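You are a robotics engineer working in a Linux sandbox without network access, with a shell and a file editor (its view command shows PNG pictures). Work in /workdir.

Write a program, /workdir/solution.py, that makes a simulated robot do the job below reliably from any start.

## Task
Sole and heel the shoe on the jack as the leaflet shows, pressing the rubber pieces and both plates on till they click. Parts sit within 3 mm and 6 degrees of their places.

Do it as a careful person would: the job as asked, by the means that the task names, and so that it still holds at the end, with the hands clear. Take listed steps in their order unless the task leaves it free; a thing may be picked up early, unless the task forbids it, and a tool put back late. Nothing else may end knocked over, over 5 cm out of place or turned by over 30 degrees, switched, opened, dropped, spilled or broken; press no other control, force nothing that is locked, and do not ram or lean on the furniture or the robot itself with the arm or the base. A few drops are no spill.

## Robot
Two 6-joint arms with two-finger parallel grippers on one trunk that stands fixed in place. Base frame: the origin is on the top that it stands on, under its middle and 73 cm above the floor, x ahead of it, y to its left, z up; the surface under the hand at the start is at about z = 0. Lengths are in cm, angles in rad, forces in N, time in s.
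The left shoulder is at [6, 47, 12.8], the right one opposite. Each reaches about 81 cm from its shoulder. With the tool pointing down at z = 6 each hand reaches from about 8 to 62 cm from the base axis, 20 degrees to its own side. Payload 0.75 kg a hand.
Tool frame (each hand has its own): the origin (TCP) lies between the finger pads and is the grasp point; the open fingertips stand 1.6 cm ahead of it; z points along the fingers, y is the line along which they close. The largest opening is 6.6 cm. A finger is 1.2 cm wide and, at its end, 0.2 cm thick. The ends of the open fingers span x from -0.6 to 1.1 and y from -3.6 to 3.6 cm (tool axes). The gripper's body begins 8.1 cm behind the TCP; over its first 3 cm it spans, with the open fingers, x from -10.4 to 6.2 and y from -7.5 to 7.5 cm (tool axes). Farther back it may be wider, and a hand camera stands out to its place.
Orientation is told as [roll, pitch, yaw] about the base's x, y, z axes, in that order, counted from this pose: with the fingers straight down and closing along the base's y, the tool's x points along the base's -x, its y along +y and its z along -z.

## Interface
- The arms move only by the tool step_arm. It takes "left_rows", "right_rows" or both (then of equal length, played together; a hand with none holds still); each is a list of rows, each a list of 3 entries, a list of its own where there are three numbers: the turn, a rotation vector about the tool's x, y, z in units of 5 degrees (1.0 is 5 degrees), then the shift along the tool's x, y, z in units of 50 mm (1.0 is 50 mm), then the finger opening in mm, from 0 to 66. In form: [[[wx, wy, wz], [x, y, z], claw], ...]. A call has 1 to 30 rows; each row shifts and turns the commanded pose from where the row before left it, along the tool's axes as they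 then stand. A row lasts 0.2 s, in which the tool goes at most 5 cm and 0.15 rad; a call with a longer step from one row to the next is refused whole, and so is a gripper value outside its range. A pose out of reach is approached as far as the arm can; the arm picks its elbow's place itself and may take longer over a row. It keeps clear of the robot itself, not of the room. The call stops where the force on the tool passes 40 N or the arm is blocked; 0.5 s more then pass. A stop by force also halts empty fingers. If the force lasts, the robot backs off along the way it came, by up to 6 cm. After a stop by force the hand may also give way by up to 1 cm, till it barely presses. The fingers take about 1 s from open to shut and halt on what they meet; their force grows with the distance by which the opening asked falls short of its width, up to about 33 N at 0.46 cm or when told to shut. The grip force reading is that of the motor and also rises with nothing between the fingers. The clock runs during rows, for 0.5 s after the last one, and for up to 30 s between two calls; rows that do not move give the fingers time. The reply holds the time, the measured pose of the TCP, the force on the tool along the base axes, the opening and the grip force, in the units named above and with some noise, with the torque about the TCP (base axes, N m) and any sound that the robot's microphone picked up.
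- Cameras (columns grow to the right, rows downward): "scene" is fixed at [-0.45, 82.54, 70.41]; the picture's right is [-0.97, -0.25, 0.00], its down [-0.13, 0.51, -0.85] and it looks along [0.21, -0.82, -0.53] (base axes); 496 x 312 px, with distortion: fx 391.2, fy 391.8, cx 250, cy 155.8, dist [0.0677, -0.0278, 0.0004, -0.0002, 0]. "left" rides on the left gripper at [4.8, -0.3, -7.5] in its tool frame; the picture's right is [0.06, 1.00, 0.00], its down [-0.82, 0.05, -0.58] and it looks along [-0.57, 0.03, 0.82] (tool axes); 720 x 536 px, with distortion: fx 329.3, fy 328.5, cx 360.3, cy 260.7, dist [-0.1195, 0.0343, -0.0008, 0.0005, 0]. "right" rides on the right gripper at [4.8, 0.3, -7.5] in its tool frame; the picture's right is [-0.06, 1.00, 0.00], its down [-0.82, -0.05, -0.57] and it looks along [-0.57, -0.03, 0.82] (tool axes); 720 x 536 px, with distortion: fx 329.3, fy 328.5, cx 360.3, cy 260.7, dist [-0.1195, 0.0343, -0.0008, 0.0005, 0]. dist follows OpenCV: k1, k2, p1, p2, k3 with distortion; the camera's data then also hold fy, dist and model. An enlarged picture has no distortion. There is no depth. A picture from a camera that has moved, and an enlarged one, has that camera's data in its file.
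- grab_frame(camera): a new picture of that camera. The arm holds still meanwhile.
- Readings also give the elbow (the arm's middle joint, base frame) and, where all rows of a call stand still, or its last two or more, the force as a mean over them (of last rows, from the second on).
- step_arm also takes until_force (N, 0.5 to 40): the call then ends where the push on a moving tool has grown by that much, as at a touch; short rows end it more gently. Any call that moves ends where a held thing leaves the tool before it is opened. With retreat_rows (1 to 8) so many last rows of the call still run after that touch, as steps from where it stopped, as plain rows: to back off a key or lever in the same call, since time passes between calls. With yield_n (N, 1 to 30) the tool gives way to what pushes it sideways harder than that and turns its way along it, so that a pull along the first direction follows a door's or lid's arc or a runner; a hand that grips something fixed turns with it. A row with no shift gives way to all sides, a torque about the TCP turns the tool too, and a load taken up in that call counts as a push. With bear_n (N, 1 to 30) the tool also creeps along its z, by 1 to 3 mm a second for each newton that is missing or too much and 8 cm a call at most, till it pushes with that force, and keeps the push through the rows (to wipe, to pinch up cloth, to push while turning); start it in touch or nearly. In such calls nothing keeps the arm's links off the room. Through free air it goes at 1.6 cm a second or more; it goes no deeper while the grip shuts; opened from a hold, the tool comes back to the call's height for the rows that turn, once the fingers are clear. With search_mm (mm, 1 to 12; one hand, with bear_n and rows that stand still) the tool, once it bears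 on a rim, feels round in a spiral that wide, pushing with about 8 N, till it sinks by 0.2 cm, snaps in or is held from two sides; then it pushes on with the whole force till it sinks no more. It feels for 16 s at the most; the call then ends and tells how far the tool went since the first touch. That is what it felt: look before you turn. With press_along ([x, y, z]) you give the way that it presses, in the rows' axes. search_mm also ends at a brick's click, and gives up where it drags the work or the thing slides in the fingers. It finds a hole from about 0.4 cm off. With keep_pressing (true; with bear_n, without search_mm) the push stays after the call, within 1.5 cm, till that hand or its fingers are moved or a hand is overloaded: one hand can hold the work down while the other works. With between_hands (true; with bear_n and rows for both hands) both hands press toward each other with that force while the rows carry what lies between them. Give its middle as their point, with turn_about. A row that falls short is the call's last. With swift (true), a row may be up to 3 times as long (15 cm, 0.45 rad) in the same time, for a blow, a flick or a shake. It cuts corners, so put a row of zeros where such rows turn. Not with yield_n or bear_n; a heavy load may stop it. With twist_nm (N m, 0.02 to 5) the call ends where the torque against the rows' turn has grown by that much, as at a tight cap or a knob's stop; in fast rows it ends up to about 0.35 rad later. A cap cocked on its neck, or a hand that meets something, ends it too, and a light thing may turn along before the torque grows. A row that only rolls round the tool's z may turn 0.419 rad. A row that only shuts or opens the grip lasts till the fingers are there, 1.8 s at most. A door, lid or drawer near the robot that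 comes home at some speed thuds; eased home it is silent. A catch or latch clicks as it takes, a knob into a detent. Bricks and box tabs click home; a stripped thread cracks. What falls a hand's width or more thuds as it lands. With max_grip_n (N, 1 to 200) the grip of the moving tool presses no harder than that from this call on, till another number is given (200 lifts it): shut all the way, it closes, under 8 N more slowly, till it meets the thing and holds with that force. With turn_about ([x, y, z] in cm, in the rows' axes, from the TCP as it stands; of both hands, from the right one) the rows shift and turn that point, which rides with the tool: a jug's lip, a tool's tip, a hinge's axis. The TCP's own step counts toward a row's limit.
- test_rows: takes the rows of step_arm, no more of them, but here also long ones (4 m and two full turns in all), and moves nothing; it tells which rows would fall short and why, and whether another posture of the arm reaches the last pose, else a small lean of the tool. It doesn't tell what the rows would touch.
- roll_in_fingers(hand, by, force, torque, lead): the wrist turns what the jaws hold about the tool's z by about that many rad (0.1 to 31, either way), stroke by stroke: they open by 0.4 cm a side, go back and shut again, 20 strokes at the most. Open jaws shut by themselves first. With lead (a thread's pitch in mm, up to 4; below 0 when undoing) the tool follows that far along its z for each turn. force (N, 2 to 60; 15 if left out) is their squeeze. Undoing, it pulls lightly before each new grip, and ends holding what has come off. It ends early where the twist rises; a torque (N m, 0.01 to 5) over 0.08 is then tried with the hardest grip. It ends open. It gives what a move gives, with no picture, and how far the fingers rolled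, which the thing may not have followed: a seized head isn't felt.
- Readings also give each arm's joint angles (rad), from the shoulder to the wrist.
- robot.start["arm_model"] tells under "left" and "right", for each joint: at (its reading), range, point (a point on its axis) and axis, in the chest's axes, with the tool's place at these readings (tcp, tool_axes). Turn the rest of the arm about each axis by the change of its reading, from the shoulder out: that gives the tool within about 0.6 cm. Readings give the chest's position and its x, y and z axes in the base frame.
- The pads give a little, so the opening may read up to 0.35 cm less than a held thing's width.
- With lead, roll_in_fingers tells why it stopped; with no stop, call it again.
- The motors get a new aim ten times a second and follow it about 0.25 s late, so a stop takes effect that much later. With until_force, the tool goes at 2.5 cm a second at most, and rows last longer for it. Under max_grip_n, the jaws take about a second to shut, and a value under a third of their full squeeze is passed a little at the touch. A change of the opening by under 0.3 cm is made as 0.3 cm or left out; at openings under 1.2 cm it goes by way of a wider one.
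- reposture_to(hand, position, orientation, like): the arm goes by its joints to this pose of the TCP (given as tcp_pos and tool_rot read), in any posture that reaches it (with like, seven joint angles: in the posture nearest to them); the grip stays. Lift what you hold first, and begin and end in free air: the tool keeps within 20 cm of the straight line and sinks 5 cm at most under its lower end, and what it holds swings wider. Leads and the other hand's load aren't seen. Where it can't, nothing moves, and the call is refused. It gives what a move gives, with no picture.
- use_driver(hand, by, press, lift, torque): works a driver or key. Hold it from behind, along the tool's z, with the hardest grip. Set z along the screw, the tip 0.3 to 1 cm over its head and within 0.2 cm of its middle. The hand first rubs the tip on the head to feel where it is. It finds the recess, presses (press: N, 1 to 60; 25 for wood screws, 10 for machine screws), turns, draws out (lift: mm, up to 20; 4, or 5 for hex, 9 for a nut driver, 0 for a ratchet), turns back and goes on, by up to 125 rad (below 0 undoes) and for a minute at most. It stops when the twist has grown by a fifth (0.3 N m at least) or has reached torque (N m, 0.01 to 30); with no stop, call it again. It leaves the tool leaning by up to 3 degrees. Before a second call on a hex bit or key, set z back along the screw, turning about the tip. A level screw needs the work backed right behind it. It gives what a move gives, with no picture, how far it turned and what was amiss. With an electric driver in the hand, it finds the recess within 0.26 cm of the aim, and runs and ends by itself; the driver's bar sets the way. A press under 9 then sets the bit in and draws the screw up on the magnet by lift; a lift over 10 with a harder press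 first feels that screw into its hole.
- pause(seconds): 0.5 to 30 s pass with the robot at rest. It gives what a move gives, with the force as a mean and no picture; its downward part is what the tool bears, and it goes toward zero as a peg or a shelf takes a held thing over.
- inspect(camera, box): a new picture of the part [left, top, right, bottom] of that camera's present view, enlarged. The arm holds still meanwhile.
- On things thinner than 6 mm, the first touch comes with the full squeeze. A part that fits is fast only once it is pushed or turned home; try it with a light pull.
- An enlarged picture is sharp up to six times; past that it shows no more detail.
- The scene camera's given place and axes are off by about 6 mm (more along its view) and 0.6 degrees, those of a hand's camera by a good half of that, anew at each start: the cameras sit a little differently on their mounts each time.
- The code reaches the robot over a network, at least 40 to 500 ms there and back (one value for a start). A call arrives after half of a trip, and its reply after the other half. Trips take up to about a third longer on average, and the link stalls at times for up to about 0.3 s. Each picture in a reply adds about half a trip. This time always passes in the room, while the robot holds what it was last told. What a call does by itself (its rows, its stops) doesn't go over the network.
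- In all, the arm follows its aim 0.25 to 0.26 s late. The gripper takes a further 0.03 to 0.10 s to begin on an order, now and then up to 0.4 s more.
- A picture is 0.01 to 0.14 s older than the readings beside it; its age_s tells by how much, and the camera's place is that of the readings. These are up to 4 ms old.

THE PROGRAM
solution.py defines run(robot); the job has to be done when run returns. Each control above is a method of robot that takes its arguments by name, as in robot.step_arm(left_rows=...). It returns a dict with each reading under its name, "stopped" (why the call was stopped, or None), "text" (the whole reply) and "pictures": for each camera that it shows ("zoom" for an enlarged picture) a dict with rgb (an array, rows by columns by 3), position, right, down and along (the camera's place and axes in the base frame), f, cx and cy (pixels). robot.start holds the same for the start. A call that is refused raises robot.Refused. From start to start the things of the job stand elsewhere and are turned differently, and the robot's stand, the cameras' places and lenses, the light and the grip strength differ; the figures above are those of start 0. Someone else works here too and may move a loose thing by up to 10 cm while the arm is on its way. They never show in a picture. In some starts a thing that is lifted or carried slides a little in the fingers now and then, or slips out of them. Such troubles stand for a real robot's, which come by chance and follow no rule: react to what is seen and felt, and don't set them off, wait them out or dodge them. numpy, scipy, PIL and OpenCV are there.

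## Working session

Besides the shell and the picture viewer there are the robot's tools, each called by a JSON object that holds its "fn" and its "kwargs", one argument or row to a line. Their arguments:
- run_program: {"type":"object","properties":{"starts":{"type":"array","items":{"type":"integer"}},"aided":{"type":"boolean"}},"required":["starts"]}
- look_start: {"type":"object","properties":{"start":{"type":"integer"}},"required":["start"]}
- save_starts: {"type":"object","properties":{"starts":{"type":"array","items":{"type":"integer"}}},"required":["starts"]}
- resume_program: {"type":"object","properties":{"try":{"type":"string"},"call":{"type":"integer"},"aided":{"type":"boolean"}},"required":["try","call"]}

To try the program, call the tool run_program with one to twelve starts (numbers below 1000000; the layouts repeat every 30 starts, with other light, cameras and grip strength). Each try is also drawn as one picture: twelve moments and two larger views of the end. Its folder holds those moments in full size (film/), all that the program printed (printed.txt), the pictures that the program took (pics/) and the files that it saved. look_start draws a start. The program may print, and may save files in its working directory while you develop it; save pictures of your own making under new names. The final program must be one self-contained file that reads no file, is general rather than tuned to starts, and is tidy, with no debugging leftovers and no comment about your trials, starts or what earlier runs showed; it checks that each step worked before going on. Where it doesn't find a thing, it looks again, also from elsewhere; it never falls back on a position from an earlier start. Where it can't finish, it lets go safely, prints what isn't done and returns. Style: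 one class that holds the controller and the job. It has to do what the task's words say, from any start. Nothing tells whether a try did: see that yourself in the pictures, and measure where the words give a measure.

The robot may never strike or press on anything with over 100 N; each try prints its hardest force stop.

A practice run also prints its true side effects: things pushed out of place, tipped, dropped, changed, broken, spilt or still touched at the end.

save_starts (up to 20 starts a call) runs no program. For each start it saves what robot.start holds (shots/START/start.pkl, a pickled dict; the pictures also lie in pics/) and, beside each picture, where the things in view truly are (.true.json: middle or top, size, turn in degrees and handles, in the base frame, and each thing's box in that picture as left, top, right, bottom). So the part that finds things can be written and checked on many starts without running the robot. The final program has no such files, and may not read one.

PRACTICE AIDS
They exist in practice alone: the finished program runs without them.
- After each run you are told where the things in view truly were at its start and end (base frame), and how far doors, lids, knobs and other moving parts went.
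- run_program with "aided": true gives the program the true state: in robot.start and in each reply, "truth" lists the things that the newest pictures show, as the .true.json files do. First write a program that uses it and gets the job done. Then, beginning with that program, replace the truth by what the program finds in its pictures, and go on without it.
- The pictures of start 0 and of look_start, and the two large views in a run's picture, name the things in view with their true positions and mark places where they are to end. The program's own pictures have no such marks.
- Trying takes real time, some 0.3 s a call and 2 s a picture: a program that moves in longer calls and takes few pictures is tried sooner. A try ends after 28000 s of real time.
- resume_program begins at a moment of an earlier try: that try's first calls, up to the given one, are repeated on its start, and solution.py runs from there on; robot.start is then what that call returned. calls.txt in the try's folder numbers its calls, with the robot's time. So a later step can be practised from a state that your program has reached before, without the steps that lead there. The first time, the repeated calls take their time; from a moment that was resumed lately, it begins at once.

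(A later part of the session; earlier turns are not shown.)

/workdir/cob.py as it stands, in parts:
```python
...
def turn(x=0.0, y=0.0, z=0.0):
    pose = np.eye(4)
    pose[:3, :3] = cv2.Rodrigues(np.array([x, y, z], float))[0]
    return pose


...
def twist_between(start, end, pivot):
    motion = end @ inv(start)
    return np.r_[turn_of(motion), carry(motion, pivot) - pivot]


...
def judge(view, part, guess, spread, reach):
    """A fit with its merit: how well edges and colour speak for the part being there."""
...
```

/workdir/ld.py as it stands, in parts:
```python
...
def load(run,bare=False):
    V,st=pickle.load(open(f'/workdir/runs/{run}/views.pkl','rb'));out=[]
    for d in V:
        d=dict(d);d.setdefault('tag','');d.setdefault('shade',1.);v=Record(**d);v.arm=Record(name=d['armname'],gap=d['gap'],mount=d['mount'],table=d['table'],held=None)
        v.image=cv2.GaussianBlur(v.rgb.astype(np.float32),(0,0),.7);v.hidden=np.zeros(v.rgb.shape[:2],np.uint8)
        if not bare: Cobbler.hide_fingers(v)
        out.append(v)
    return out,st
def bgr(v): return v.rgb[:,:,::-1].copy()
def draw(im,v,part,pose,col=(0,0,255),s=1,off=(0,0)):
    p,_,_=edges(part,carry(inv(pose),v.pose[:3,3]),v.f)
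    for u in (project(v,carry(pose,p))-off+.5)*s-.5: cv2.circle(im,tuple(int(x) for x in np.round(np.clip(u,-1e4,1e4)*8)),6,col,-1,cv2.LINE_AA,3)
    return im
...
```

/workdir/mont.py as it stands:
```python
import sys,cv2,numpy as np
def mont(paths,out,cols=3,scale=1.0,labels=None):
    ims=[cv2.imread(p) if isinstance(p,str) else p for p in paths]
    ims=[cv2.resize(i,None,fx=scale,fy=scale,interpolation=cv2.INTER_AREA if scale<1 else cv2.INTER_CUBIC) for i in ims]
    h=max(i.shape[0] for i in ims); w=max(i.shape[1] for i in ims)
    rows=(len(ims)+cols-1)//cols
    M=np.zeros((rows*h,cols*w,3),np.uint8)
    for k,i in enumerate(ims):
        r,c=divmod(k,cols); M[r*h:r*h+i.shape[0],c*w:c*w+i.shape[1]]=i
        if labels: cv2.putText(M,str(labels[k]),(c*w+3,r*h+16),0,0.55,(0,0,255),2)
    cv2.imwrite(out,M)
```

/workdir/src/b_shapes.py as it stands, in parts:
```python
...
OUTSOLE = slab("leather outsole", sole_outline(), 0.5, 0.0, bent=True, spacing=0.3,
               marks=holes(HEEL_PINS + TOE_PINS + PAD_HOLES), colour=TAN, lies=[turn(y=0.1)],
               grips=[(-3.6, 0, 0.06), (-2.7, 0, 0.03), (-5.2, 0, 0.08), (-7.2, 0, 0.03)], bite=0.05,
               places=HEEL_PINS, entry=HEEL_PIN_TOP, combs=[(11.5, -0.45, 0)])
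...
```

```bash
cd /workdir && sed -n 281,600p src/e_job2.py; cat src/x_first.py hook.py build.py ed.py ck.py sv.py lg.sh
```

```text
        return True

    def photo_of_seat(self, arm, seat):
        """A picture of the held part and its seat, by which the hold is measured."""
        part = arm.held.part
        place = carry(self.shoe @ seat, part.rim + 2.0 * unit(part.rim * [1, 1, 0]))
        view = self.photo(arm, np.vstack([place, carry(self.tool(arm) @ arm.held.pose, part.rim)]))
        self.check_hold(view)
        hide_part(view, part, view.tool @ arm.held.pose)
        return view

    def look_out(self, arm, seat):
        """Measure the held part and the shoe from where the one does not hide the other, then move over the seat."""
        part, blocks, found = arm.held.part, self.blocks(arm), []
        base, model = footing(self.layers, part)
        shape = sketch(pins=pins_for(part).pins, pieces=[(model, base.pose)])
        points, _, weight = edges(shape, seat[:3, 3] + [0, 0, 12], 300.0)
        weight = weight * np.exp(-np.square(norm(points - seat[:3, 3], axis=1) / (2 + part.size)))
        for x, y, z in itertools.product((-6, -3, 0, 3, 6), (-7, -3.5, 0, 3.5, 7), (0, 3)):
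            tool = self.shoe @ shift(x, y, part.entry + 1.7 + z) @ seat @ inv(arm.held.pose)
            q = self.joints_for(arm, tool)
            if in_range(q, 0.03):
                seen = in_sight(self.imagine(arm, tool), carry(self.shoe, points)) @ weight / weight.sum()
                found.append((0.035 * norm([x, y, z]) - seen, q))
        postures = (q for _, q in sorted(found, key=lambda entry: entry[0])
                    if self.clearance(arm, q, blocks, held=arm.held) > 1.0)
        for q in itertools.islice(postures, 4):
            self.travel(arm, q)
            if self.check_shoe(self.photo_of_seat(arm, seat), part, 0.3):
                self.glide(arm, self.over(arm, seat, part.entry + 1.4), 2.5)
                return
        raise Halt("the shoe was not seen")

    def over(self, arm, seat, height):
        """The tool's pose that brings the held part so high over a seat."""
        tool = self.shoe @ shift(z=height) @ seat @ inv(arm.held.pose)
        if not in_range(self.joints_for(arm, tool), -0.03):
            raise Halt(f"the {arm.held.part.name} cannot be brought to its place as it is held")
        return tool

    def hover(self, arm, seat, height):
        """Bring the held part over a seat, and measure both again until the part has stopped sliding."""
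        for _ in range(3):
            self.glide(arm, self.over(arm, seat, height), rest=1)
            before = arm.held.pose
            self.check_shoe(self.photo_of_seat(arm, seat), arm.held.part, 0.04)
            if departure(arm.held.part, arm.held.pose, before) < 0.4:
                return

    def drop_in(self, arm, seat):
        """Hold a part just over its hollow, true to a fraction of a millimetre."""
        part = arm.held.part
        self.look_out(arm, seat)
        self.hover(arm, seat, part.thick + 0.5)
        tips = carry(seat @ inv(arm.held.pose), [(-0.5, 0, 0), (0.5, 0, 0)])
        height = 0.1 + max(part.thick, (rise(tips[:, 0]) - tips[:, 2]).max())
        miss = self.settle(arm, self.over(arm, seat, height), carry(self.shoe, seat[:3, 3]),
                           [0.02, 0.02, 0.04 / part.size, 0.035, 0.035, 0.08])
        self.say("drop", height, miss)

    def thread(self, arm, seat):
        """Lower the held part onto its pins, or its pegs into their holes, trying a little aside where they miss."""
        part, entry = arm.held.part, arm.held.part.entry
        places = carry(seat @ inv(part.seat), part.places)
        tolerance = [0.02, 0.02, 0.004 if part is OUTSOLE else 0.02, 0.05, 0.05, 0.15]
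        for attempt, aside in enumerate(ASIDES):
            if attempt % 4 == 0:
                self.look_out(arm, seat)
            trial = shift(*aside) @ seat
            self.hover(arm, trial, entry + 0.45)
            pivot = carry(self.shoe, places.mean(axis=0) + [0, 0, entry])
            miss = self.settle(arm, self.over(arm, trial, entry + 0.3), pivot, tolerance, 6)
            self.lower(arm, self.over(arm, trial, max(entry - 0.7, -0.08)))
            view = self.photo_of_seat(arm, seat)
            left = carry(inv(self.shoe) @ view.tool @ arm.held.pose @ inv(seat), places) - places
            self.say("thread", aside, "miss %.1f entry %.2f" % (miss, entry), left.ravel())
            if left[:, 2].max() < entry - 0.2:
                break
            self.glide(arm, shift(z=entry + 1.0 - left[:, 2].min()) @ self.tool(arm), learn=False)
        else:
            raise Halt(f"the {part.name} did not go onto its pins")
        if entry > 0.7:
            guided = shift(*left.mean(axis=0)[:2] / 2) @ seat
            if part is OUTSOLE:
                self.glide(arm, self.over(arm, guided, 1.5), learn=False)
                self.photo_of_seat(arm, seat)
                self.settle(arm, self.over(arm, guided, 1.35), pivot, [0.02, 0.01, 0.003, 0.1, 0.1, 0.2], 4)
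            self.lower(arm, self.over(arm, guided, 0.1))
        self.relax(arm)

    # ------------------------------------------------------------------------ making it sit

    def astray(self, thing):
        """How far a thing is from its seat."""
        return departure(thing.part, thing.pose, self.shoe @ self.seat_of(thing.part))

    def inspect_seat(self, arm, thing):
        """Measure how a part lies at its seat, against the shoe in the same picture."""
        part, seat = thing.part, self.shoe @ self.seat_of(thing.part)
        view = self.photo(arm, carry(seat, part.rim + 2.5 * unit(part.rim * [1, 1, 0])))
        spread = [0.02] * 3 + [0.25, 0.25, 0.1]
        shape = Record(**{**vars(part), "thick": 0.0}) if part.sunk else part
        top = shift(z=part.thick - shape.thick)
        result = polish(view, shape, judge(view, shape, seat @ top, spread, 0.3), spread)
        self.say("seat", view.n, part.name, "sup %.2f merit %.2f colour %.2f" % (result.support, result.merit, result.colour))
        if result.support < 0.55 or result.colour < 0.15:
            self.forget(thing)
            raise Halt(f"the {part.name} is not in its seat")
        thing.pose, thing.view = result.pose @ inv(top), None
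        hide_part(view, part, thing.pose)
        self.check_shoe(view, part, 0.15)
        self.say("   lies", twist_between(self.shoe @ self.seat_of(part), thing.pose, seat[:3, 3]), "astray %.2f" % self.astray(thing))

    def poise(self, thing, touches):
        """Bring the best placed hand over a part in its seat, and look at the part from there.

        touches are sets of holds that correspond one by one. Gives the arm and, for each set,
        the tool's pose in the shoe frame.
        """
        seat = self.seat_of(thing.part)
        blocks = [TABLE] + self.standing(thing)
        costs = sum(holds.cost + self.efforts(holds, self.shoe @ seat, blocks, holds.up[:, 2] > 0.8, 0.15) for holds in touches)
        side, k = np.unravel_index(costs.argmin(), costs.shape)
        if np.isinf(costs.min()):
            raise Halt(f"the {thing.part.name} cannot be reached in its seat")
        arm, tools = self.arms[side], [seat @ holds.tool[k] for holds in touches]
        self.say("poise", arm.name, "cost %.2f" % costs.min(), tools[0][:3, 2])
        self.park(self.other(arm))
        arm.opening = OPEN
        self.travel(arm, self.joints_for(arm, self.shoe @ shift(z=3.0) @ tools[0]))
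        self.inspect_seat(arm, thing)
        return arm, tools

    def comb(self, thing):
        """Shut the fingers gently just over a seated part's face, which pushes home an edge that stands proud.

        Where they catch the part by both sides, they ease it toward its middle. True once they pass freely.
        """
        part = thing.part
        touches = [holds_of(part, [line], part.thick + 0.14, np.arange(-0.48, 0.5, 0.12)) for line in part.combs]
        arm, tools = self.poise(thing, touches)
        opening, free = min(touches[0].width[0] + 1.6, OPEN), 0
        for tool in itertools.islice(itertools.cycle(tools), 8):
            arm.opening = opening
            self.glide(arm, self.shoe @ shift(z=0.9) @ tool, 1.5, rest=1)
            self.glide(arm, self.shoe @ shift(z=0.1) @ tool, rest=1)
            miss = self.settle(arm, self.shoe @ tool, carry(self.shoe, tool[:3, 3]), [0.012, 0.04, 0.03, 0.1, 0.1, 0.05], 5)
            self.grip(arm, 0.0, max_grip_n=5)
            free = free + 1 if arm.gap < 0.5 else 0
            self.say("comb", "miss %.1f gap" % miss, arm.gap, twist_between(self.shoe @ tool, self.tool(arm), carry(self.shoe, tool[:3, 3])))
            if not free and part.sunk:
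                inward = 0.25 * np.sign(part.seat[0, 3] - tool[0, 3])
                self.glide(arm, self.shoe @ shift(inward, 0, part.slope(tool[0, 3] - part.seat[0, 3]) * inward) @ tool,
                           sway=SWAY, rest=1, learn=False)
            self.grip(arm, opening if not free else arm.gap + 1.0, max_grip_n=200)
            self.glide(arm, shift(z=0.9) @ self.tool(arm), 1.5)
            if free == len(tools):
                break
        arm.opening = OPEN
        self.glide(arm, shift(z=2.2) @ self.tool(arm), 2.0)
        self.inspect_seat(arm, thing)
        return free == len(tools)

    def press(self, thing):
        """Press a part down with the shut fingertips, harder step by step; true if it clicks."""
        part = thing.part
        holds = holds_of(part, [(*part.press, k * np.pi / 4) for k in range(4)], part.thick, (-0.24, -0.12, 0, 0.12, 0.24))
        holds.tool[:, :2, 3] = part.press - part.seat[:2, 3]
        holds.cost, holds.width = 3 * (1 + holds.tool[:, 2, 2]), 0 * holds.width
        arm, (tool,) = self.poise(thing, [holds])
        tool = self.shoe @ tool
        self.grip(arm, 0.0)
        self.glide(arm, shift(z=0.9) @ tool, rest=1)
        self.settle(arm, shift(z=0.8) @ tool, tool[:3, 3], [0.03] * 3 + [0.12, 0.12, 0.3])
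        for depth in np.arange(0.0, 3.1, 0.3):
            moved = self.glide(arm, shift(z=-depth) @ tool, 0.4, learn=False)
            self.say("press", depth, twist_between(tool, self.tool(arm), tool[:3, 3]), arm.force)
            if "click" in self.sounds or not moved:
                break
        self.glide(arm, shift(z=3.0) @ tool, 2.0)
        self.grip(arm, OPEN)
        self.inspect_seat(arm, thing)
        return "click" in self.sounds

    def make_fast(self, arm, thing):
        """Finish a part that lies at its seat; true if it then sits as it should."""
        part = thing.part
        if part.press:
            return self.press(thing)
        if part.sunk:
            return self.comb(thing) and self.astray(thing) < 0.6
        if arm is not None:
            self.inspect_seat(arm, thing)
        if part.combs and self.astray(thing) > 0.35:
            self.comb(thing)
        return self.astray(thing) <= 0.35

    # ------------------------------------------------------------------------ the job

    def move(self, thing, aside=False):
        """Bring a thing one stage on: to its seat, to where it can be better taken, or out of the way.

        Where another thing lies on it, that one is moved instead. Gives the arm that did it.
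        """
        plan = self.approach(thing, aside)
        if not aside and (plan is None or thing.support < 0.72) and thing.pose[2, 3] < SEAT_HEIGHT - 3:
            for other in self.neighbours(thing):
                return self.move(other, True)
        if plan is None:
            raise Halt(f"there is no hold on the {thing.part.name}")
        # A hold that comes to nothing is less likely to be chosen the next time.
        thing.holds.cost += 0.2 * np.exp(-np.square(thing.holds.tool - plan.tool).sum(axis=(1, 2)))
        self.pick(thing, plan)
        if plan.seat is None:
            self.put_down(plan.arm, plan.goal @ plan.tool, plan.dragged)
        else:
            (self.drop_in if thing.part.sunk else self.thread)(plan.arm, plan.seat)
        self.let_go(plan.arm)
        return plan.arm

    def recover(self):
        """After a halt: put back what is still held, open the hands and lift them clear."""
        for arm in self.arms:
            try:
                if arm.held is not None:
                    self.glide(arm, shift(z=3) @ self.tool(arm))
                    self.put_down(arm, arm.held.origin)
                    self.let_go(arm)
            except Halt as why:
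                self.say("recover", why)
                if arm.held is not None:
                    self.lose(arm)
            try:
                if self.clearance(arm, arm.q, self.blocks(arm)) < 2.5:
                    self.grip(arm, arm.gap + 1.0 if arm.opening == 0 else arm.opening, max_grip_n=200)
                    self.glide(arm, shift(z=3) @ self.tool(arm))
                self.grip(arm, OPEN, max_grip_n=200)
            except Halt as why:
                self.say("recover", why)

    def fit_on(self, thing):
        """Bring a thing to its seat and make it sit, going again from wherever a mishap leaves it."""
        part, unseated, trouble = thing.part, False, None
        self.sounds = ""
        for _ in range(14):
            try:
                self.seek(thing)
                arm = None
                if unseated or self.astray(thing) > 1.2:
                    arm, unseated = self.move(thing), False
                if self.astray(thing) <= 1.2:
                    if self.make_fast(arm, thing):
                        break
                    unseated = not part.sunk
                    raise Halt(f"the {part.name} does not sit")
            except Halt as why:
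                self.say("HALT", why)
                trouble = why
                self.recover()
                if isinstance(why, Missing):
                    self.uncover(why)
        else:
            raise Halt(str(trouble))
        seat = self.seat_of(part)
        thing.done, thing.pose = True, self.shoe @ seat
        if not part.sunk:
            self.layers.append(Record(part=part, pose=seat))

    def uncover(self, why):
        """Only the outsole is large enough to hide a thing; move it once, or else give up."""
        outsole = self.things[LEAFLET_ORDER.index(OUTSOLE)]
        if outsole.done or outsole.pose is None or self.uncovered:
            raise why
        self.uncovered = True
        self.move(outsole, True)

    def get_ready(self):
        self.find_shoe()
        self.learn_arms()
        self.find_leaflet()
        self.find_boards(self.survey(SPOTS[:6]))

    def work(self):
        try:
            self.get_ready()
            for thing in self.things:
                self.fit_on(thing)
        except Halt as why:
            left = ", ".join(thing.part.name for thing in self.things if not thing.done)
            print(f"Stopped because {why}. Not fitted: {left}.")
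        else:
            print("All parts are on the shoe, and the rubber pieces and plates have clicked.")
        self.recover()
        for arm in self.arms:
            try:
                self.park(arm)
            except Halt as why:
                print(f"Not parked: {why}.")


import sys; sys.path.insert(0,'/workdir')
import hook,traceback
def run(robot):
    c=hook.wrap(Cobbler,globals())(robot);c.upto=11
    try:
        if not c.resumed: c.get_ready()
        else: c.upto=11;exec(c.extra)
        for t in c.things[:c.upto]:
            if not t.done: c.fit_on(t)
        c.checkpoint('end')
        c.recover();[c.park(a) for a in c.arms]
        print('finished')
    except Exception: hook.log(traceback.format_exc());print('failed',[t.part.name for t in c.things if not t.done][:1])
    finally: c.save()
"""dev only: logging wrapper around the solution's class"""
import pickle,time,numpy as np,cv2,os,json,traceback,sys
np.set_printoptions(precision=3,suppress=True,linewidth=200)
def log(*a):
    with open('log.txt','a') as f: print(*a,file=f)
def pack(view):
    d=dict(vars(view));a=d.pop('arm');d['armname']=a.name;d['gap']=a.gap;d['mount']=a.mount;d['table']=a.table;d['held']=None if a.held is None else (a.held.part.name,a.held.pose)
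    d['image']=None;d['hidden']=None
    return d
class Spy:
    def __init__(s,robot): s._r=robot;s.calls=0;s.time=0;s.pic=None;s.truth=robot.start.get('truth');s.start=robot.start;s.Refused=robot.Refused;s.npic=0
    def __getattr__(s,n):
        f=getattr(s._r,n)
        def g(**k):
            s.calls+=1
            o=f(**k)
            s.time=o.get('time',s.time)
            if o.get('pictures'): s.pic=list(o['pictures'].values())[0];s.npic+=1
            if o.get('truth'): s.truth=o['truth']
            extra=[l for l in o['text'].split('\n') if not l.startswith(('time','left_','right_','chest')) and 'joints allow' not in l]
            if extra and n not in('inspect','grab_frame'): log(f'   [{s.calls} t={s.time}]',n,extra)
            return o
        return g
def shared(G):
    return {**{f'p{k}':p for k,p in enumerate(G['LEAFLET_ORDER'])},'shoe':G['SHOE'],'board':G['BOARD']}
def patch(s,G):
    for t in s.things:
        t.holds=G['holds_of'](t.part,t.part.grips,t.part.bite)
        for k,v in dict(last=None,support=0.).items(): vars(t).setdefault(k,v)
    vars(s).setdefault('uncovered',False)
    if 'layers' not in vars(s):
        s.layers=[G['Record'](part=p,pose=m) for p,m in [(G['SHOE'],G['SHOE'].seat)]+s.placed if not p.sunk]
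        s.sightings=[x for x in s.sightings if x.load==0]
        for x in s.sightings: x.side=x.arm.side
        s.say=lambda *a:None;s.calibrate();del s.say
        for t in s.things:
            if t.done: t.pose=s.shoe@t.part.seat
    if 'posts' not in s.furniture:
        B=s.furniture['boards'];s.furniture['boards']=[b for b in B if b[1][0]>10];s.furniture['posts']=[b for b in B if b[1][0]<10]
def wrap(cls,G):
    class Dev(cls):
        def __init__(s,robot):
            s.views=[];s.t0=time.time();spy=Spy(robot)
            if 'left' in robot.start.get('pictures',{}) and robot.start['time']<.1: super().__init__(spy);s.resumed=False;return
            import glob
            tag=os.getcwd().split('_start')[1].split('_')[0];src=[l.split() for l in open('/workdir/resume.txt') if l.split()[0].split('_start')[1].split('_')[0]==tag][-1];s.extra=' '.join(src[2:])
            U=pickle.Unpickler(open(f'/workdir/runs/{src[0]}/ck_{src[1]}.pkl','rb'));S=shared(G)
            U.persistent_load=lambda k:S.get(k)
            d=U.load();spy.calls=d.pop('calls');vars(s).update(d);s.robot=spy;s.resumed=True
            patch(s,G)
            s.note(robot.start)
        def checkpoint(s,tag=''):
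            s.note(s.robot.pause(seconds=.5)) if tag=='pause' else None
            d={k:v for k,v in vars(s).items() if k not in('robot','views','t0','assembly','resumed','extra')};d['calls']=s.robot.calls
            ids={id(v):k for k,v in shared(G).items()};ids.update({id(t.holds):'x' for t in s.things});keep={id(a.lens['rgb']) for a in s.arms}
            P=pickle.Pickler(open(f'ck_{s.robot.calls}.pkl','wb'))
            P.persistent_id=lambda o:ids.get(id(o)) or ('x' if isinstance(o,np.ndarray) and o.size>100000 and id(o) not in keep else None)
            P.dump(d);s.say('CHECKPOINT',s.robot.calls,tag)
        halts=0;most=3
        def say(s,*a):
            log(f'[{s.robot.calls} t={s.robot.time:.0f} r={time.time()-s.t0:.0f}]',*a)
            s.halts=0 if a[0]=='CHECKPOINT' else s.halts+(a[0]=='HALT')
            if s.halts>s.most: raise RuntimeError('dev: too many halts')
        def photo(s,*a,**k):
            v=super().photo(*a,**k);v.n=len(s.views);v.rgb=s.robot.pic['rgb'];v.truth=s.robot.truth;v.call=s.robot.calls
            d=pack(v);d['shoe']=s.shoe;d['placed']=[([id(q) for q in G['LEAFLET_ORDER']].index(id(l.part)),l.pose) for l in s.layers[1:]];d['things']=[t.pose for t in s.things];s.views.append(d);return v
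        def fit_on(s,thing):
            s.checkpoint(thing.part.name);return super().fit_on(thing)
        def save(s):
            st=dict(shoe=s.shoe,arms=[{k:v for k,v in vars(a).items() if k not in('held','local')} for a in s.arms],sightings=[{**vars(x),'arm':None} for x in s.sightings])
            pickle.dump((s.views,st),open('views.pkl','wb'))
    return Dev
import sys,glob
parts=[open(p).read() for p in sorted(glob.glob('/workdir/src/[a-e]_*.py'))]
core=''.join(parts)
open('/workdir/cob.py','w').write(core)
tail=open(f'/workdir/src/{sys.argv[1]}.py').read() if len(sys.argv)>1 else None
if tail is not None: open('/workdir/solution.py','w').write(core+tail)
def sub(path,old,new,count=1):
    path='/workdir/src/'+path;s=open(path).read();assert s.count(old)>=1,(path,old);open(path,'w').write(s.replace(old,new,count))
def between(path,a,b,new):
    path='/workdir/src/'+path;s=open(path).read();i=s.index(a);j=s.index(b,i);open(path,'w').write(s[:i]+new+s[j:])
A,B,C,D,E,F='a_base.py','b_shapes.py','c_vision.py','d_control.py','e_job.py','e_job2.py'
"""load a checkpoint offline"""
import pickle,numpy as np,cob,hook
from cob import *
def ck(run,n):
    G=vars(cob);U=pickle.Unpickler(open(f'/workdir/runs/{run}/ck_{n}.pkl','rb'));S=hook.shared(G);U.persistent_load=lambda k:S.get(k)
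    d=U.load();c=Cobbler.__new__(Cobbler);vars(c).update(d);hook.patch(c,G)
    c.say=lambda *a:print(*a);return c
"""sv.py run n n n ... : montage of views with the believed poses"""
from ld import *
from mont import mont
import sys
def show(v,dots=True):
    im=bgr(v)
    if dots:
        A=sketch(pieces=[(SHOE,SHOE.seat)] if not v.placed else [(LEAFLET_ORDER[k],m) for k,m in v.placed[:1]+v.placed[1:][-1:]]);draw(im,v,A,v.shoe,(0,255,0))
        if v.held: draw(im,v,P[v.held[0]],v.tool@v.held[1],(0,0,255))
        for p,m in zip(LEAFLET_ORDER,v.things):
            if m is not None and m[2,3]<10 and carry(inv(v.pose),m[:3,3])[2]>2: draw(im,v,p,m,(255,0,0))
        for u in project(v,carry(v.tool,finger_model(v.gap).marks)): cv2.circle(im,tuple(int(x) for x in u),1,(0,255,255),-1)
    return im
if __name__=='__main__':
    V,st=load(sys.argv[1]);N=sys.argv[2:]
    mont([show(V[int(n.rstrip('r'))],not n.endswith('r')) for n in N],'v/a.png',2 if len(N)<5 else 3,1 if len(N)<5 else .85,N)
#!/bin/bash
# lg.sh run from_call to_call [exclude]
awk -v a=$2 -v b=$3 '{ if (match($0,/\[[0-9]+ /)) {n=substr($0,RSTART+1,RLENGTH-2)+0}; if (n>=a && n<=b) print }' /workdir/runs/$1/log.txt | grep -Ev "${4:-   now|  settle}" | sed -E 's/ t=[0-9.]+( r=[0-9]+)?//; s/ +/ /g; s/\b0\./\./g; s/([0-9]\.[0-9]{3})[0-9]+/\1/g; s/(\.[0-9]{3})[0-9]+/\1/g' | cut -c1-200
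```

```bash
cd /workdir && ./lg.sh 024_start0 131 300 "   now|  settle|route"
```

```text
[131] seat 29 cork filler sup .97 merit .94 colour .88
[131] shoe 29 sup .90 seen .23 [-.001 -. .003 .057 .028 -.025]
[131] lies [ .009 -.001 . -.037 .008 -.129] astray .16
[131] CHECKPOINT 131 leather outsole
[131] plan leather outsole left cost 1.73 tilt 14 [-6.935 .022 -1.366] w 6.09 ('via', array([10.962, 13.951, 1.423]), True)
[135] examine 30 leather outsole merit .64 sup .66 seen .98 [12.688 15.695 1.526] slant 8.5
[137] examine 31 leather outsole merit .68 sup .69 seen .98 [12.625 15.663 1.522] slant 8.6
[139] examine 32 leather outsole merit .88 sup .90 seen 1.00 [12.742 15.678 1.565] slant 8.4
[144] lower [ .009 . .007 -.003 .11 -.334] [-1.6 .6 9.2]
[145] lower [ .009 .001 .009 -.003 .12 -.255] [1.2 2.3 7.3]
[145] at part [ .009 .001 .009 -.003 .12 -.255] [1.2 2.3 7.3]
[146] gripped 6.03 6.088 [-.002 .001 -.002 .008 -.023 .138] [ 1.2 -4. 6.7]
[149] lower [-.005 .004 -.003 .089 .096 -.08 ] [-1.3 7.1 2.2]
[152] plan leather outsole left cost .02 tilt 0 [-3.633 .284 -1.181] w 5.60 
[154] examine 33 leather outsole merit .71 sup .85 seen .68 [12.531 12.889 1.575] slant 8.4
[156] examine 34 leather outsole merit .75 sup .82 seen .74 [12.472 12.92 1.559] slant 8.5
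[158] examine 35 leather outsole merit .84 sup .92 seen .73 [12.548 12.886 1.576] slant 8.4
[161] lower [ .005 .009 -.001 -.069 .011 -.109] [ 2.2 -1.9 3.9]
[162] lower [-.002 .002 -.001 .034 -.029 -.001] [-2.5 6.6 1.7]
[162] at part [-.002 .002 -.001 .034 -.029 -.001] [-2.5 6.6 1.7]
[163] gripped 5.55 5.604 [-.002 .002 -.001 -.114 -.056 -.011] [-1.3 6. 3.3]
[164] HALT the left arm has no free way
[167] lower [-.004 .004 -. .044 -.128 -.009] [ 1.7 -2.1 3. ]
[174] plan leather outsole left cost .21 tilt 0 [-3.633 .284 -1.181] w 5.60 
[176] examine 36 leather outsole merit .75 sup .86 seen .69 [12.475 12.952 1.556] slant 8.5
[178] examine 37 leather outsole merit .76 sup .82 seen .74 [12.436 12.948 1.543] slant 8.4
[180] examine 38 leather outsole merit .83 sup .91 seen .73 [12.471 12.957 1.559] slant 8.4
[182] lower [-.003 -.004 -.006 .088 -.031 -.062] [ 1.4 -2.8 4. ]
[182] at part [-.003 -.004 -.006 .088 -.031 -.062] [ 1.4 -2.8 4. ]
[183] gripped 5.56 5.604 [.004 . .002 .031 .071 .01 ] [.3 1.7 7.5]
[184] HALT the left arm has no free way
[187] lower [-.004 -.004 .006 .246 -.096 -.048] [ 1.7 -3.1 3.3]
[194] plan leather outsole left cost .33 tilt 0 [-2.726 .346 -.873] w 5.87 
[196] examine 39 leather outsole merit .70 sup .83 seen .66 [12.073 12.818 1.543] slant 10.1
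[198] examine 40 leather outsole merit .71 sup .79 seen .69 [12.029 12.855 1.519] slant 10.0
[200] examine 41 leather outsole merit .82 sup .90 seen .72 [12.089 12.812 1.561] slant 9.9
[202] lower [-.003 .002 -.003 -.023 -.047 -.15 ] [ 1.2 -3.6 4.6]
[203] lower [-.003 .002 -.003 -.012 -.055 .038] [ .8 -4.1 3.9]
[203] at part [-.003 .002 -.003 -.012 -.055 .038] [ .8 -4.1 3.9]
[204] gripped 5.8 5.866 [-. -.003 .002 .034 -.009 .04 ] [-1.8 1.8 5.8]
[207] hold 42 sup .82 seen .65 [-.005 .007 .015 -.032 .028 -.048]
[207] shoe 42 sup .77 seen .33 [-. -.003 .008 -.012 .004 -.032]
[210] hold 43 sup .85 seen .65 [ . .003 -.001 -.005 .001 .005]
[210] shoe 43 sup .00 seen .00 [-. .002 -. .003 . . ]
[217] lower [ . . . -.002 .05 -.057] [ 8. -17.1 2.6]
[218] hold 44 sup .76 seen .66 [ .002 .082 -.001 -.024 .005 -.035]
[218] thread (0, 0) miss .9 entry 3.08 [.087 .118 3.08 .078 .113 2.863]
[221] hold 45 sup .85 seen .64 [ . .006 .001 .011 -.005 -.014]
[221] shoe 45 sup .00 seen .00 [-. .002 -. .003 . . ]
[226] lower [ .003 .001 -.001 -.011 -.014 -.222] [ 1.5 -.3 3.2]
[227] hold 46 sup .81 seen .64 [ . .044 -.001 -.007 .006 -.024]
[227] thread (0, 0) miss .6 entry 3.08 [-.06 .082 2.92 -.063 .087 2.807]
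[230] hold 47 sup .82 seen .64 [-. .006 .001 -.001 -.002 -.003]
[230] shoe 47 sup .00 seen .00 [-. .002 -. .003 . . ]
[234] lower [ .005 .003 -.003 -.103 -.065 -.356] [ 1.9 -.4 4.7]
[235] hold 48 sup .76 seen .64 [ . .053 -. -.01 . -.024]
[235] thread (.16, 0) miss .8 entry 3.08 [.126 .175 3.115 .123 .184 2.985]
[238] hold 49 sup .77 seen .64 [ . .009 . .002 -.001 -.01 ]
[238] shoe 49 sup .00 seen .00 [-. .002 -. .003 . . ]
[240] lower [ .003 .002 .002 -.006 -.018 -.294] [ 1.1 -1.1 3.6]
[241] hold 50 sup .75 seen .63 [-.001 .064 . -.009 -.004 -.039]
[241] thread (-.16, 0) miss .8 entry 3.08 [-.126 .096 3.168 -.131 .083 3.012]
[244] hold 51 sup .46 seen .64 [-.007 .01 .008 -.072 -.014 -.048]
[244] HALT the leather outsole cannot be made out in the fingers
[247] lower [ . -.002 .004 .06 .159 .069] [ 1.7 -4. 4.3]
[252] plan leather outsole left cost .14 tilt 0 [-3.633 .284 -1.181] w 5.60 
[255] examine 52 leather outsole merit .69 sup .96 seen .47 [11.861 12.722 1.479] slant 10.8
[257] examine 53 leather outsole merit .65 sup .97 seen .48 [11.851 12.682 1.541] slant 10.6
[257] plan leather outsole left cost .59 tilt 0 [-3.633 .284 -1.181] w 5.60 
[260] examine 54 leather outsole merit .82 sup .87 seen .76 [11.845 12.586 1.522] slant 10.6
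[262] examine 55 leather outsole merit .79 sup .84 seen .75 [11.804 12.604 1.513] slant 10.7
[264] examine 56 leather outsole merit .83 sup .89 seen .73 [11.851 12.578 1.56 ] slant 10.6
[266] lower [ .003 .001 -.001 -.018 .136 -.104] [ 1.1 -2.6 3.8]
[267] lower [-.001 .002 .001 .039 .009 .164] [.7 1.9 4.6]
[270] at part [-.012 -.003 .002 .018 .083 -.052] [-1.4 9.5 -.1]
[271] gripped 5.55 5.604 [-.002 .001 .004 -.015 -.001 -.001] [-1.6 4.3 3.1]
[272] HALT the left arm has no free way
Traceback (most recent call last):
 File "solution.py", line 1772, in fit_on
 arm, unseated = self.move(thing), False
 ~~~~~~~~~^^^^^^^
 File "solution.py", line 1739, in move
 (self.drop_in if thing.part.sunk else self.thread)(plan.arm, plan.seat)
 ~~~~~~~~~~~~~~~~~~~~~~~~~~~~~~~~~~~~~~~~~~~~~~~~~~^^^^^^^^^^^^^^^^^^^^^
 File "solution.py", line 1590, in thread
 self.look_out(arm, seat)
 ~~~~~~~~~~~~~^^^^^^^^^^^
 File "solution.py", line 1550, in look_out
 self.travel(arm, q)
 ~~~~~~~~~~~^^^^^^^^
 File "solution.py", line 956, in travel
 raise Halt(f"the {arm.name} arm has no free way")
<run_path>.Halt: the left arm has no free way

During handling of the above exception, another exception occurred:

Traceback (most recent call last):
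 File "solution.py", line 1831, in run
 if not t.done: c.fit_on(t)
 ~~~~~~~~^^^
 File "/workdir/hook.py", line 68, in fit_on
 s.checkpoint(thing.part.name);return super().fit_on(thing)
 ~~~~~~~~~~~~~~^^^^^^^
 File "solution.py", line 1779, in fit_on
 self.say("HALT", why)
 ~~~~~~~~^^^^^^^^^^^^^
 File "/workdir/hook.py", line 63, in say
 if s.halts>s.most: raise RuntimeError('dev: too many halts')
 ^^^^^^^^^^^^^^^^^^^^^^^^^^^^^^^^^^^^^^^^^
RuntimeError: dev: too many halts
```

```bash
cd /workdir && ls runs/024_start0 runs/024_start0/film | head -60; cat ld.py; cat runs/024_start0/printed.txt | tail -30
```

```text
runs/024_start0:
calls.txt
ck_131.pkl
ck_40.pkl
ck_89.pkl
film
film.png
log.txt
pics
printed.txt
solution.py
views.pkl

runs/024_start0/film:
00_0s.png
01_31s.png
02_60s.png
03_87s.png
04_127s.png
05_162s.png
06_191s.png
07_236s.png
08_286s.png
09_354s.png
10_416s.png
11_496s.png
import pickle,cv2,numpy as np,glob
from cob import *
np.set_printoptions(precision=3,suppress=True,linewidth=200)
def load(run,bare=False):
    V,st=pickle.load(open(f'/workdir/runs/{run}/views.pkl','rb'));out=[]
    for d in V:
        d=dict(d);d.setdefault('tag','');d.setdefault('shade',1.);v=Record(**d);v.arm=Record(name=d['armname'],gap=d['gap'],mount=d['mount'],table=d['table'],held=None)
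        v.image=cv2.GaussianBlur(v.rgb.astype(np.float32),(0,0),.7);v.hidden=np.zeros(v.rgb.shape[:2],np.uint8)
        if not bare: Cobbler.hide_fingers(v)
        out.append(v)
    return out,st
def bgr(v): return v.rgb[:,:,::-1].copy()
def draw(im,v,part,pose,col=(0,0,255),s=1,off=(0,0)):
    p,_,_=edges(part,carry(inv(pose),v.pose[:3,3]),v.f)
    for u in (project(v,carry(pose,p))-off+.5)*s-.5: cv2.circle(im,tuple(int(x) for x in np.round(np.clip(u,-1e4,1e4)*8)),6,col,-1,cv2.LINE_AA,3)
    return im
def crop(v,part,pose,size=400,margin=1.25,dots=True,more=()):
    u=project(v,carry(pose,part.rim));c=(u.min(0)+u.max(0))/2;h=np.ptp(u,axis=0).max()/2*margin+6;s=size/2/h
    im=cv2.warpAffine(bgr(v),np.array([[s,0,-(c[0]-h)*s+s/2-.5],[0,s,-(c[1]-h)*s+s/2-.5]]),(size,size),flags=cv2.INTER_CUBIC)
    if dots:
        draw(im,v,part,pose,(0,0,255),s,c-h)
        for p2,q in more: draw(im,v,p2,q,(0,255,0),s,c-h)
    return im
def rectify(v,plane,half,scale):
    size=(int(2*half[0]*scale),int(2*half[1]*scale))
    sheet=plane@shift(-half[0],half[1],0)@np.diag([1/scale,-1/scale,1,1])
    warp=np.array([[v.f,0,v.centre[0]],[0,v.f,v.centre[1]],[0,0,1]])@(inv(v.pose)@sheet)[:3,[0,1,3]]
    return cv2.warpPerspective(bgr(v),warp,size,flags=cv2.INTER_CUBIC|cv2.WARP_INVERSE_MAP)
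def grid(im,half,scale,step=1,col=(0,200,0)):
    o=im.copy()
    for x in np.arange(-50,50,step):
        u=int(round((x+half[0])*scale));cv2.line(o,(u,0),(u,9999),col,1);cv2.putText(im,'%g'%x,(u+1,10),0,.35,(0,0,255));cv2.putText(o,'%g'%x,(u+1,10),0,.35,(0,0,255))
        u=int(round((half[1]-x)*scale));cv2.line(o,(0,u),(9999,u),col,1);cv2.putText(im,'%g'%x,(0,u-1),0,.35,(0,0,255));cv2.putText(o,'%g'%x,(0,u-1),0,.35,(0,0,255))
    return cv2.addWeighted(im,.6,o,.4,0)
def table(v):
    X=np.array([(x,y,0) for x in range(8,50,2) for y in range(-56,58,2)],float)
    return np.median(tone(pixels_at(v.image,project(v,X[in_sight(v,X)]))[:,0]),0)
def load15(run):
    V,st=load(run);tr={(t['name'],tuple(t['centre'])):t for v in V for t in v.truth or []}
    d=st['shoe'][:3,3]-[*[t for t in tr.values() if t['name']=='lasted shoe'][0]['centre'][:2],13.35]
    for v in V: v.table=np.median([table(w) for w in V if w.tag=='survey' and w.arm.name==v.arm.name],0)
    return V,d
P={p.name:p for p in LEAFLET_ORDER[::-1]}
failed ['leather outsole']
```

```bash
cd /workdir && python sv.py 024_start0 42 44 46 48 46r 51
```

```text
(no output)
```

View /workdir/v/a.png

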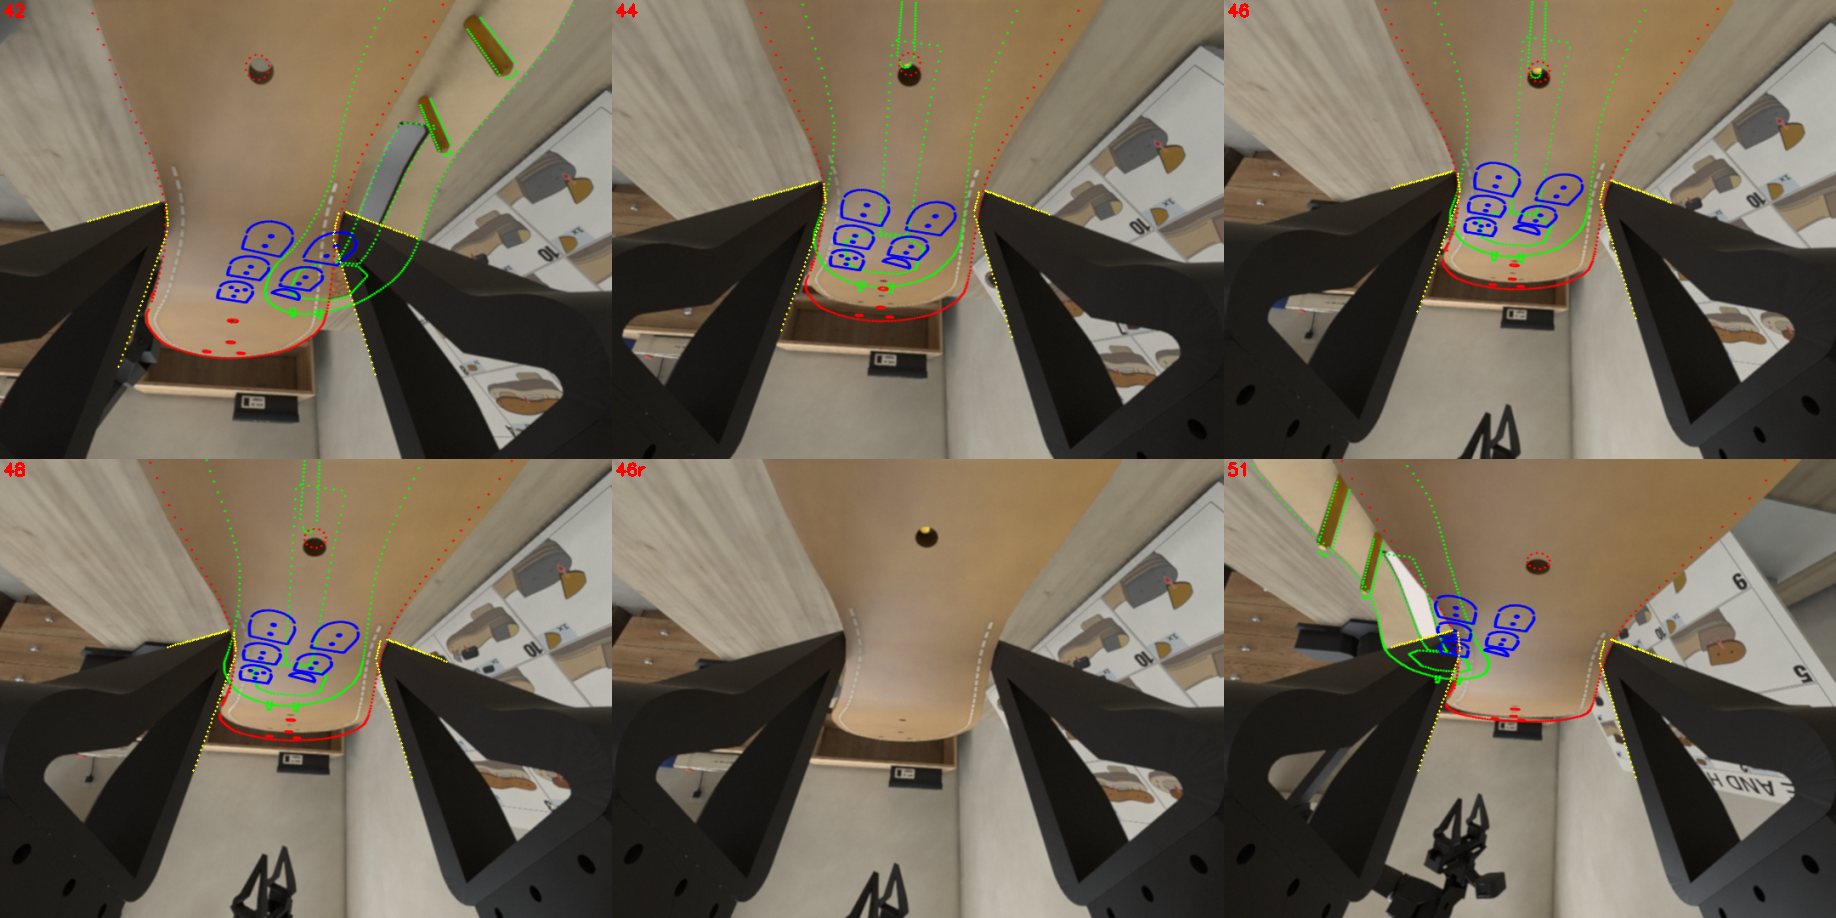

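View /workdir/runs/024_start0/film.png

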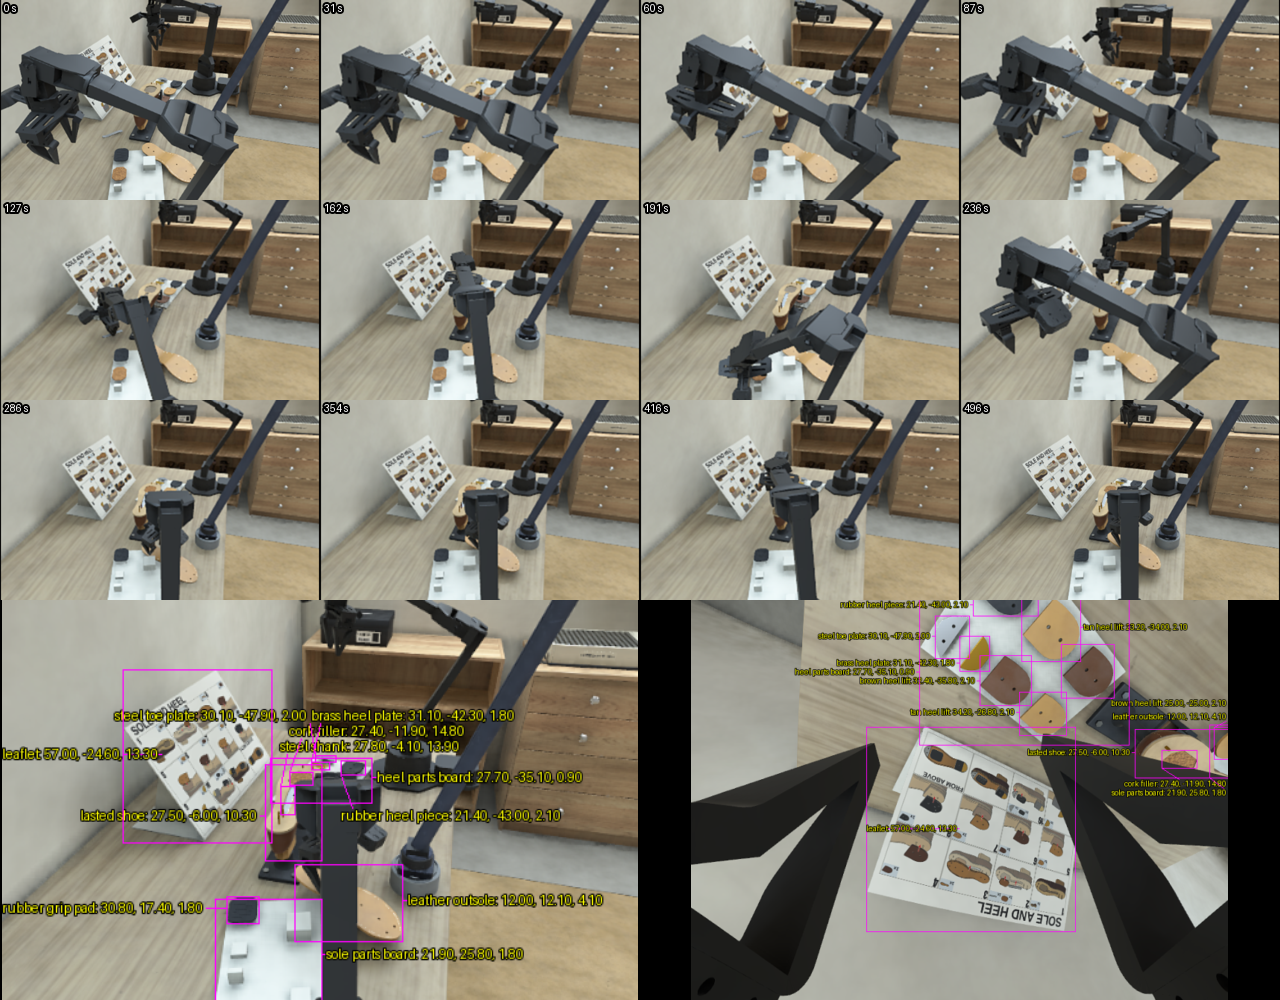

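```bash
cd /workdir && ./lg.sh 024_start2 158 190 "   now|route" | head -50; cat > t7.py <<'E'
from ld import *
from mont import mont
V,st=load('024_start0')
ims=[]
for n in (42,44,46,48,50,51):
    v=V[n];own=Record(**{**vars(v),'pose':v.mount});h=V[42].held[1]
    out=[]
    for a in np.arange(-.1,.6,.05):
        r=judge(own,OUTSOLE,turn(y=a)@h,[0.02,0.05,0.05,0.2,0.05,0.1],.2)
        out.append((r.support,r.pose,a))
    print(n,' '.join('%.2f:%.2f'%(twist_between(h,p,np.zeros(3))[1],s) for s,p,a in out))
    s,p,a=max(out,key=lambda o:o[0]);print('   ',twist_between(h,p,np.zeros(3)))
    im=bgr(v);draw(im,own,OUTSOLE,p);ims.append(im)
mont(ims,'v/a.png',3,.85,list(map(str,(42,44,46,48,50,51))))
E
python t7.py
```

```text
[158] seat 33 cork filler sup .92 merit .87 colour .86
[158] shoe 33 sup .88 seen .27 [-.001 . .006 .138 .002 .024]
[158] lies [ .019 .001 .002 -.075 .022 -.18 ] astray .25
[158] CHECKPOINT 158 leather outsole
[158] plan leather outsole left cost .11 tilt 0 [-3.633 .284 -1.181] w 5.60 
[161] examine 34 leather outsole merit .75 sup .92 seen .68 [29.793 32.416 1.537] slant .3
[163] examine 35 leather outsole merit .67 sup .87 seen .70 [29.775 32.408 1.576] slant .3
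[165] examine 36 leather outsole merit .71 sup .87 seen .73 [29.791 32.414 1.554] slant .4
[165] settle [-.002 -.003 -.01 .237 -.037 -.583] [-1. 1. 1. 1. -1. -1.]
[166] settle [ .001 .007 -.002 .106 -.133 -.16 ] [-1. 1. 1. -1. -1. 1.]
[167] settle [ .003 .007 .002 .064 -.066 -.081] [-1. 1. 1. -1. -1. -1.]
[168] lower [ .002 .006 .004 -.048 .202 -.191] [-6.8 4.2 3.4]
[169] lower [ .001 .003 .002 -.081 .121 .006] [.7 2.2 2.5]
[169] at part [ .001 .003 .002 -.081 .121 .006] [.7 2.2 2.5]
[170] gripped 5.57 5.604 [-.002 . -.001 .01 -.005 .01 ] [.6 .8 5. ]
[173] hold 37 sup .88 seen .69 [-.003 -.011 -.005 -.032 .004 .006]
[173] shoe 37 sup .84 seen .33 [-. -.003 .005 .017 .014 .005]
[176] hold 38 sup .87 seen .69 [ . . -. -.003 .001 -. ]
[176] shoe 38 sup .00 seen .00 [-. .002 . .003 . . ]
[176] settle [-.004 -.002 .002 .054 .126 -.05 ] [-1. -1. 1. 1. -1. -1.]
[177] settle [-.007 -.003 -. .005 .041 .104] [-1. -1. 1. -1. -1. -1.]
[178] lower [-.007 -.004 -.003 -.039 -.044 .411] [ 7.4 -16.7 2.3]
[179] hold 39 sup .86 seen .69 [ .001 . . .004 .002 -.001]
[179] thread (0, 0) miss .8 entry 3.08 [-.076 -.018 2.011 -.076 -.012 1.994]
[181] hold 40 sup .84 seen .69 [ . -. . -.001 -.002 .004]
[181] settle [-.006 -.002 .002 -.047 .029 .134] [ 1. -1. 1. 1. -1. -1.]
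[182] lower [-. .002 .001 -.016 -.042 -.113] [ 7.1 -12.8 2.7]
[187] seat 41 leather outsole sup .75 merit .68 colour .92
[187] shoe 41 sup .00 seen .00 [-. .002 . .003 . . ]
[187] lies [-.002 -.001 .001 -.067 .067 -.042] astray .12
[187] CHECKPOINT 187 brown heel lift
[187] plan brown heel lift right cost .16 tilt 14 [2.571 .065 .219] w 5.94 
[190] examine 42 brown heel lift merit .73 sup .91 seen .92 [ 34.14 -38.448 1.646] slant .1
42 -0.08:0.08 -0.03:0.20 0.01:0.82 0.03:0.25 0.09:0.11 0.14:0.06 0.20:0.06 0.24:0.03 0.30:0.09 0.36:0.28 0.38:0.33 0.44:0.03 0.49:0.11 0.54:0.04
    [-0.006  0.007  0.016 -0.03   0.026 -0.052]
44 -0.06:0.09 -0.04:0.07 0.03:0.27 0.04:0.35 0.09:0.76 0.11:0.32 0.19:0.10 0.25:0.07 0.31:0.05 0.36:0.08 0.39:0.08 0.45:0.04 0.52:0.07 0.54:0.04
    [-0.003  0.091  0.013 -0.066  0.035 -0.073]
46 -0.07:0.22 -0.02:0.24 -0.00:0.21 0.07:0.09 0.14:0.80 0.14:0.81 0.20:0.17 0.23:0.19 0.28:0.06 0.35:0.07 0.39:0.11 0.44:0.09 0.51:0.05 0.56:0.04
    [-0.002  0.142  0.013 -0.069  0.036 -0.107]
48 -0.07:0.10 -0.07:0.14 -0.01:0.23 0.05:0.24 0.08:0.27 0.20:0.76 0.20:0.76 0.25:0.18 0.29:0.11 0.35:0.07 0.40:0.25 0.45:0.05 0.50:0.04 0.55:0.06
    [-0.002  0.2    0.014 -0.081  0.034 -0.136]
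50 -0.04:0.09 -0.04:0.09 0.04:0.15 0.04:0.13 0.09:0.19 0.16:0.31 0.18:0.28 0.27:0.75 0.31:0.29 0.35:0.17 0.41:0.15 0.43:0.39 0.52:0.09 0.54:0.06
    [-0.001  0.274  0.014 -0.103  0.029 -0.172]
51 -0.08:0.06 -0.03:0.04 -0.02:0.05 0.10:0.05 0.06:0.07 0.15:0.25 0.20:0.19 0.26:0.40 0.30:0.75 0.35:0.18 0.39:0.13 0.44:0.32 0.52:0.08 0.54:0.05
    [-0.001  0.304  0.014 -0.104  0.028 -0.178]
```

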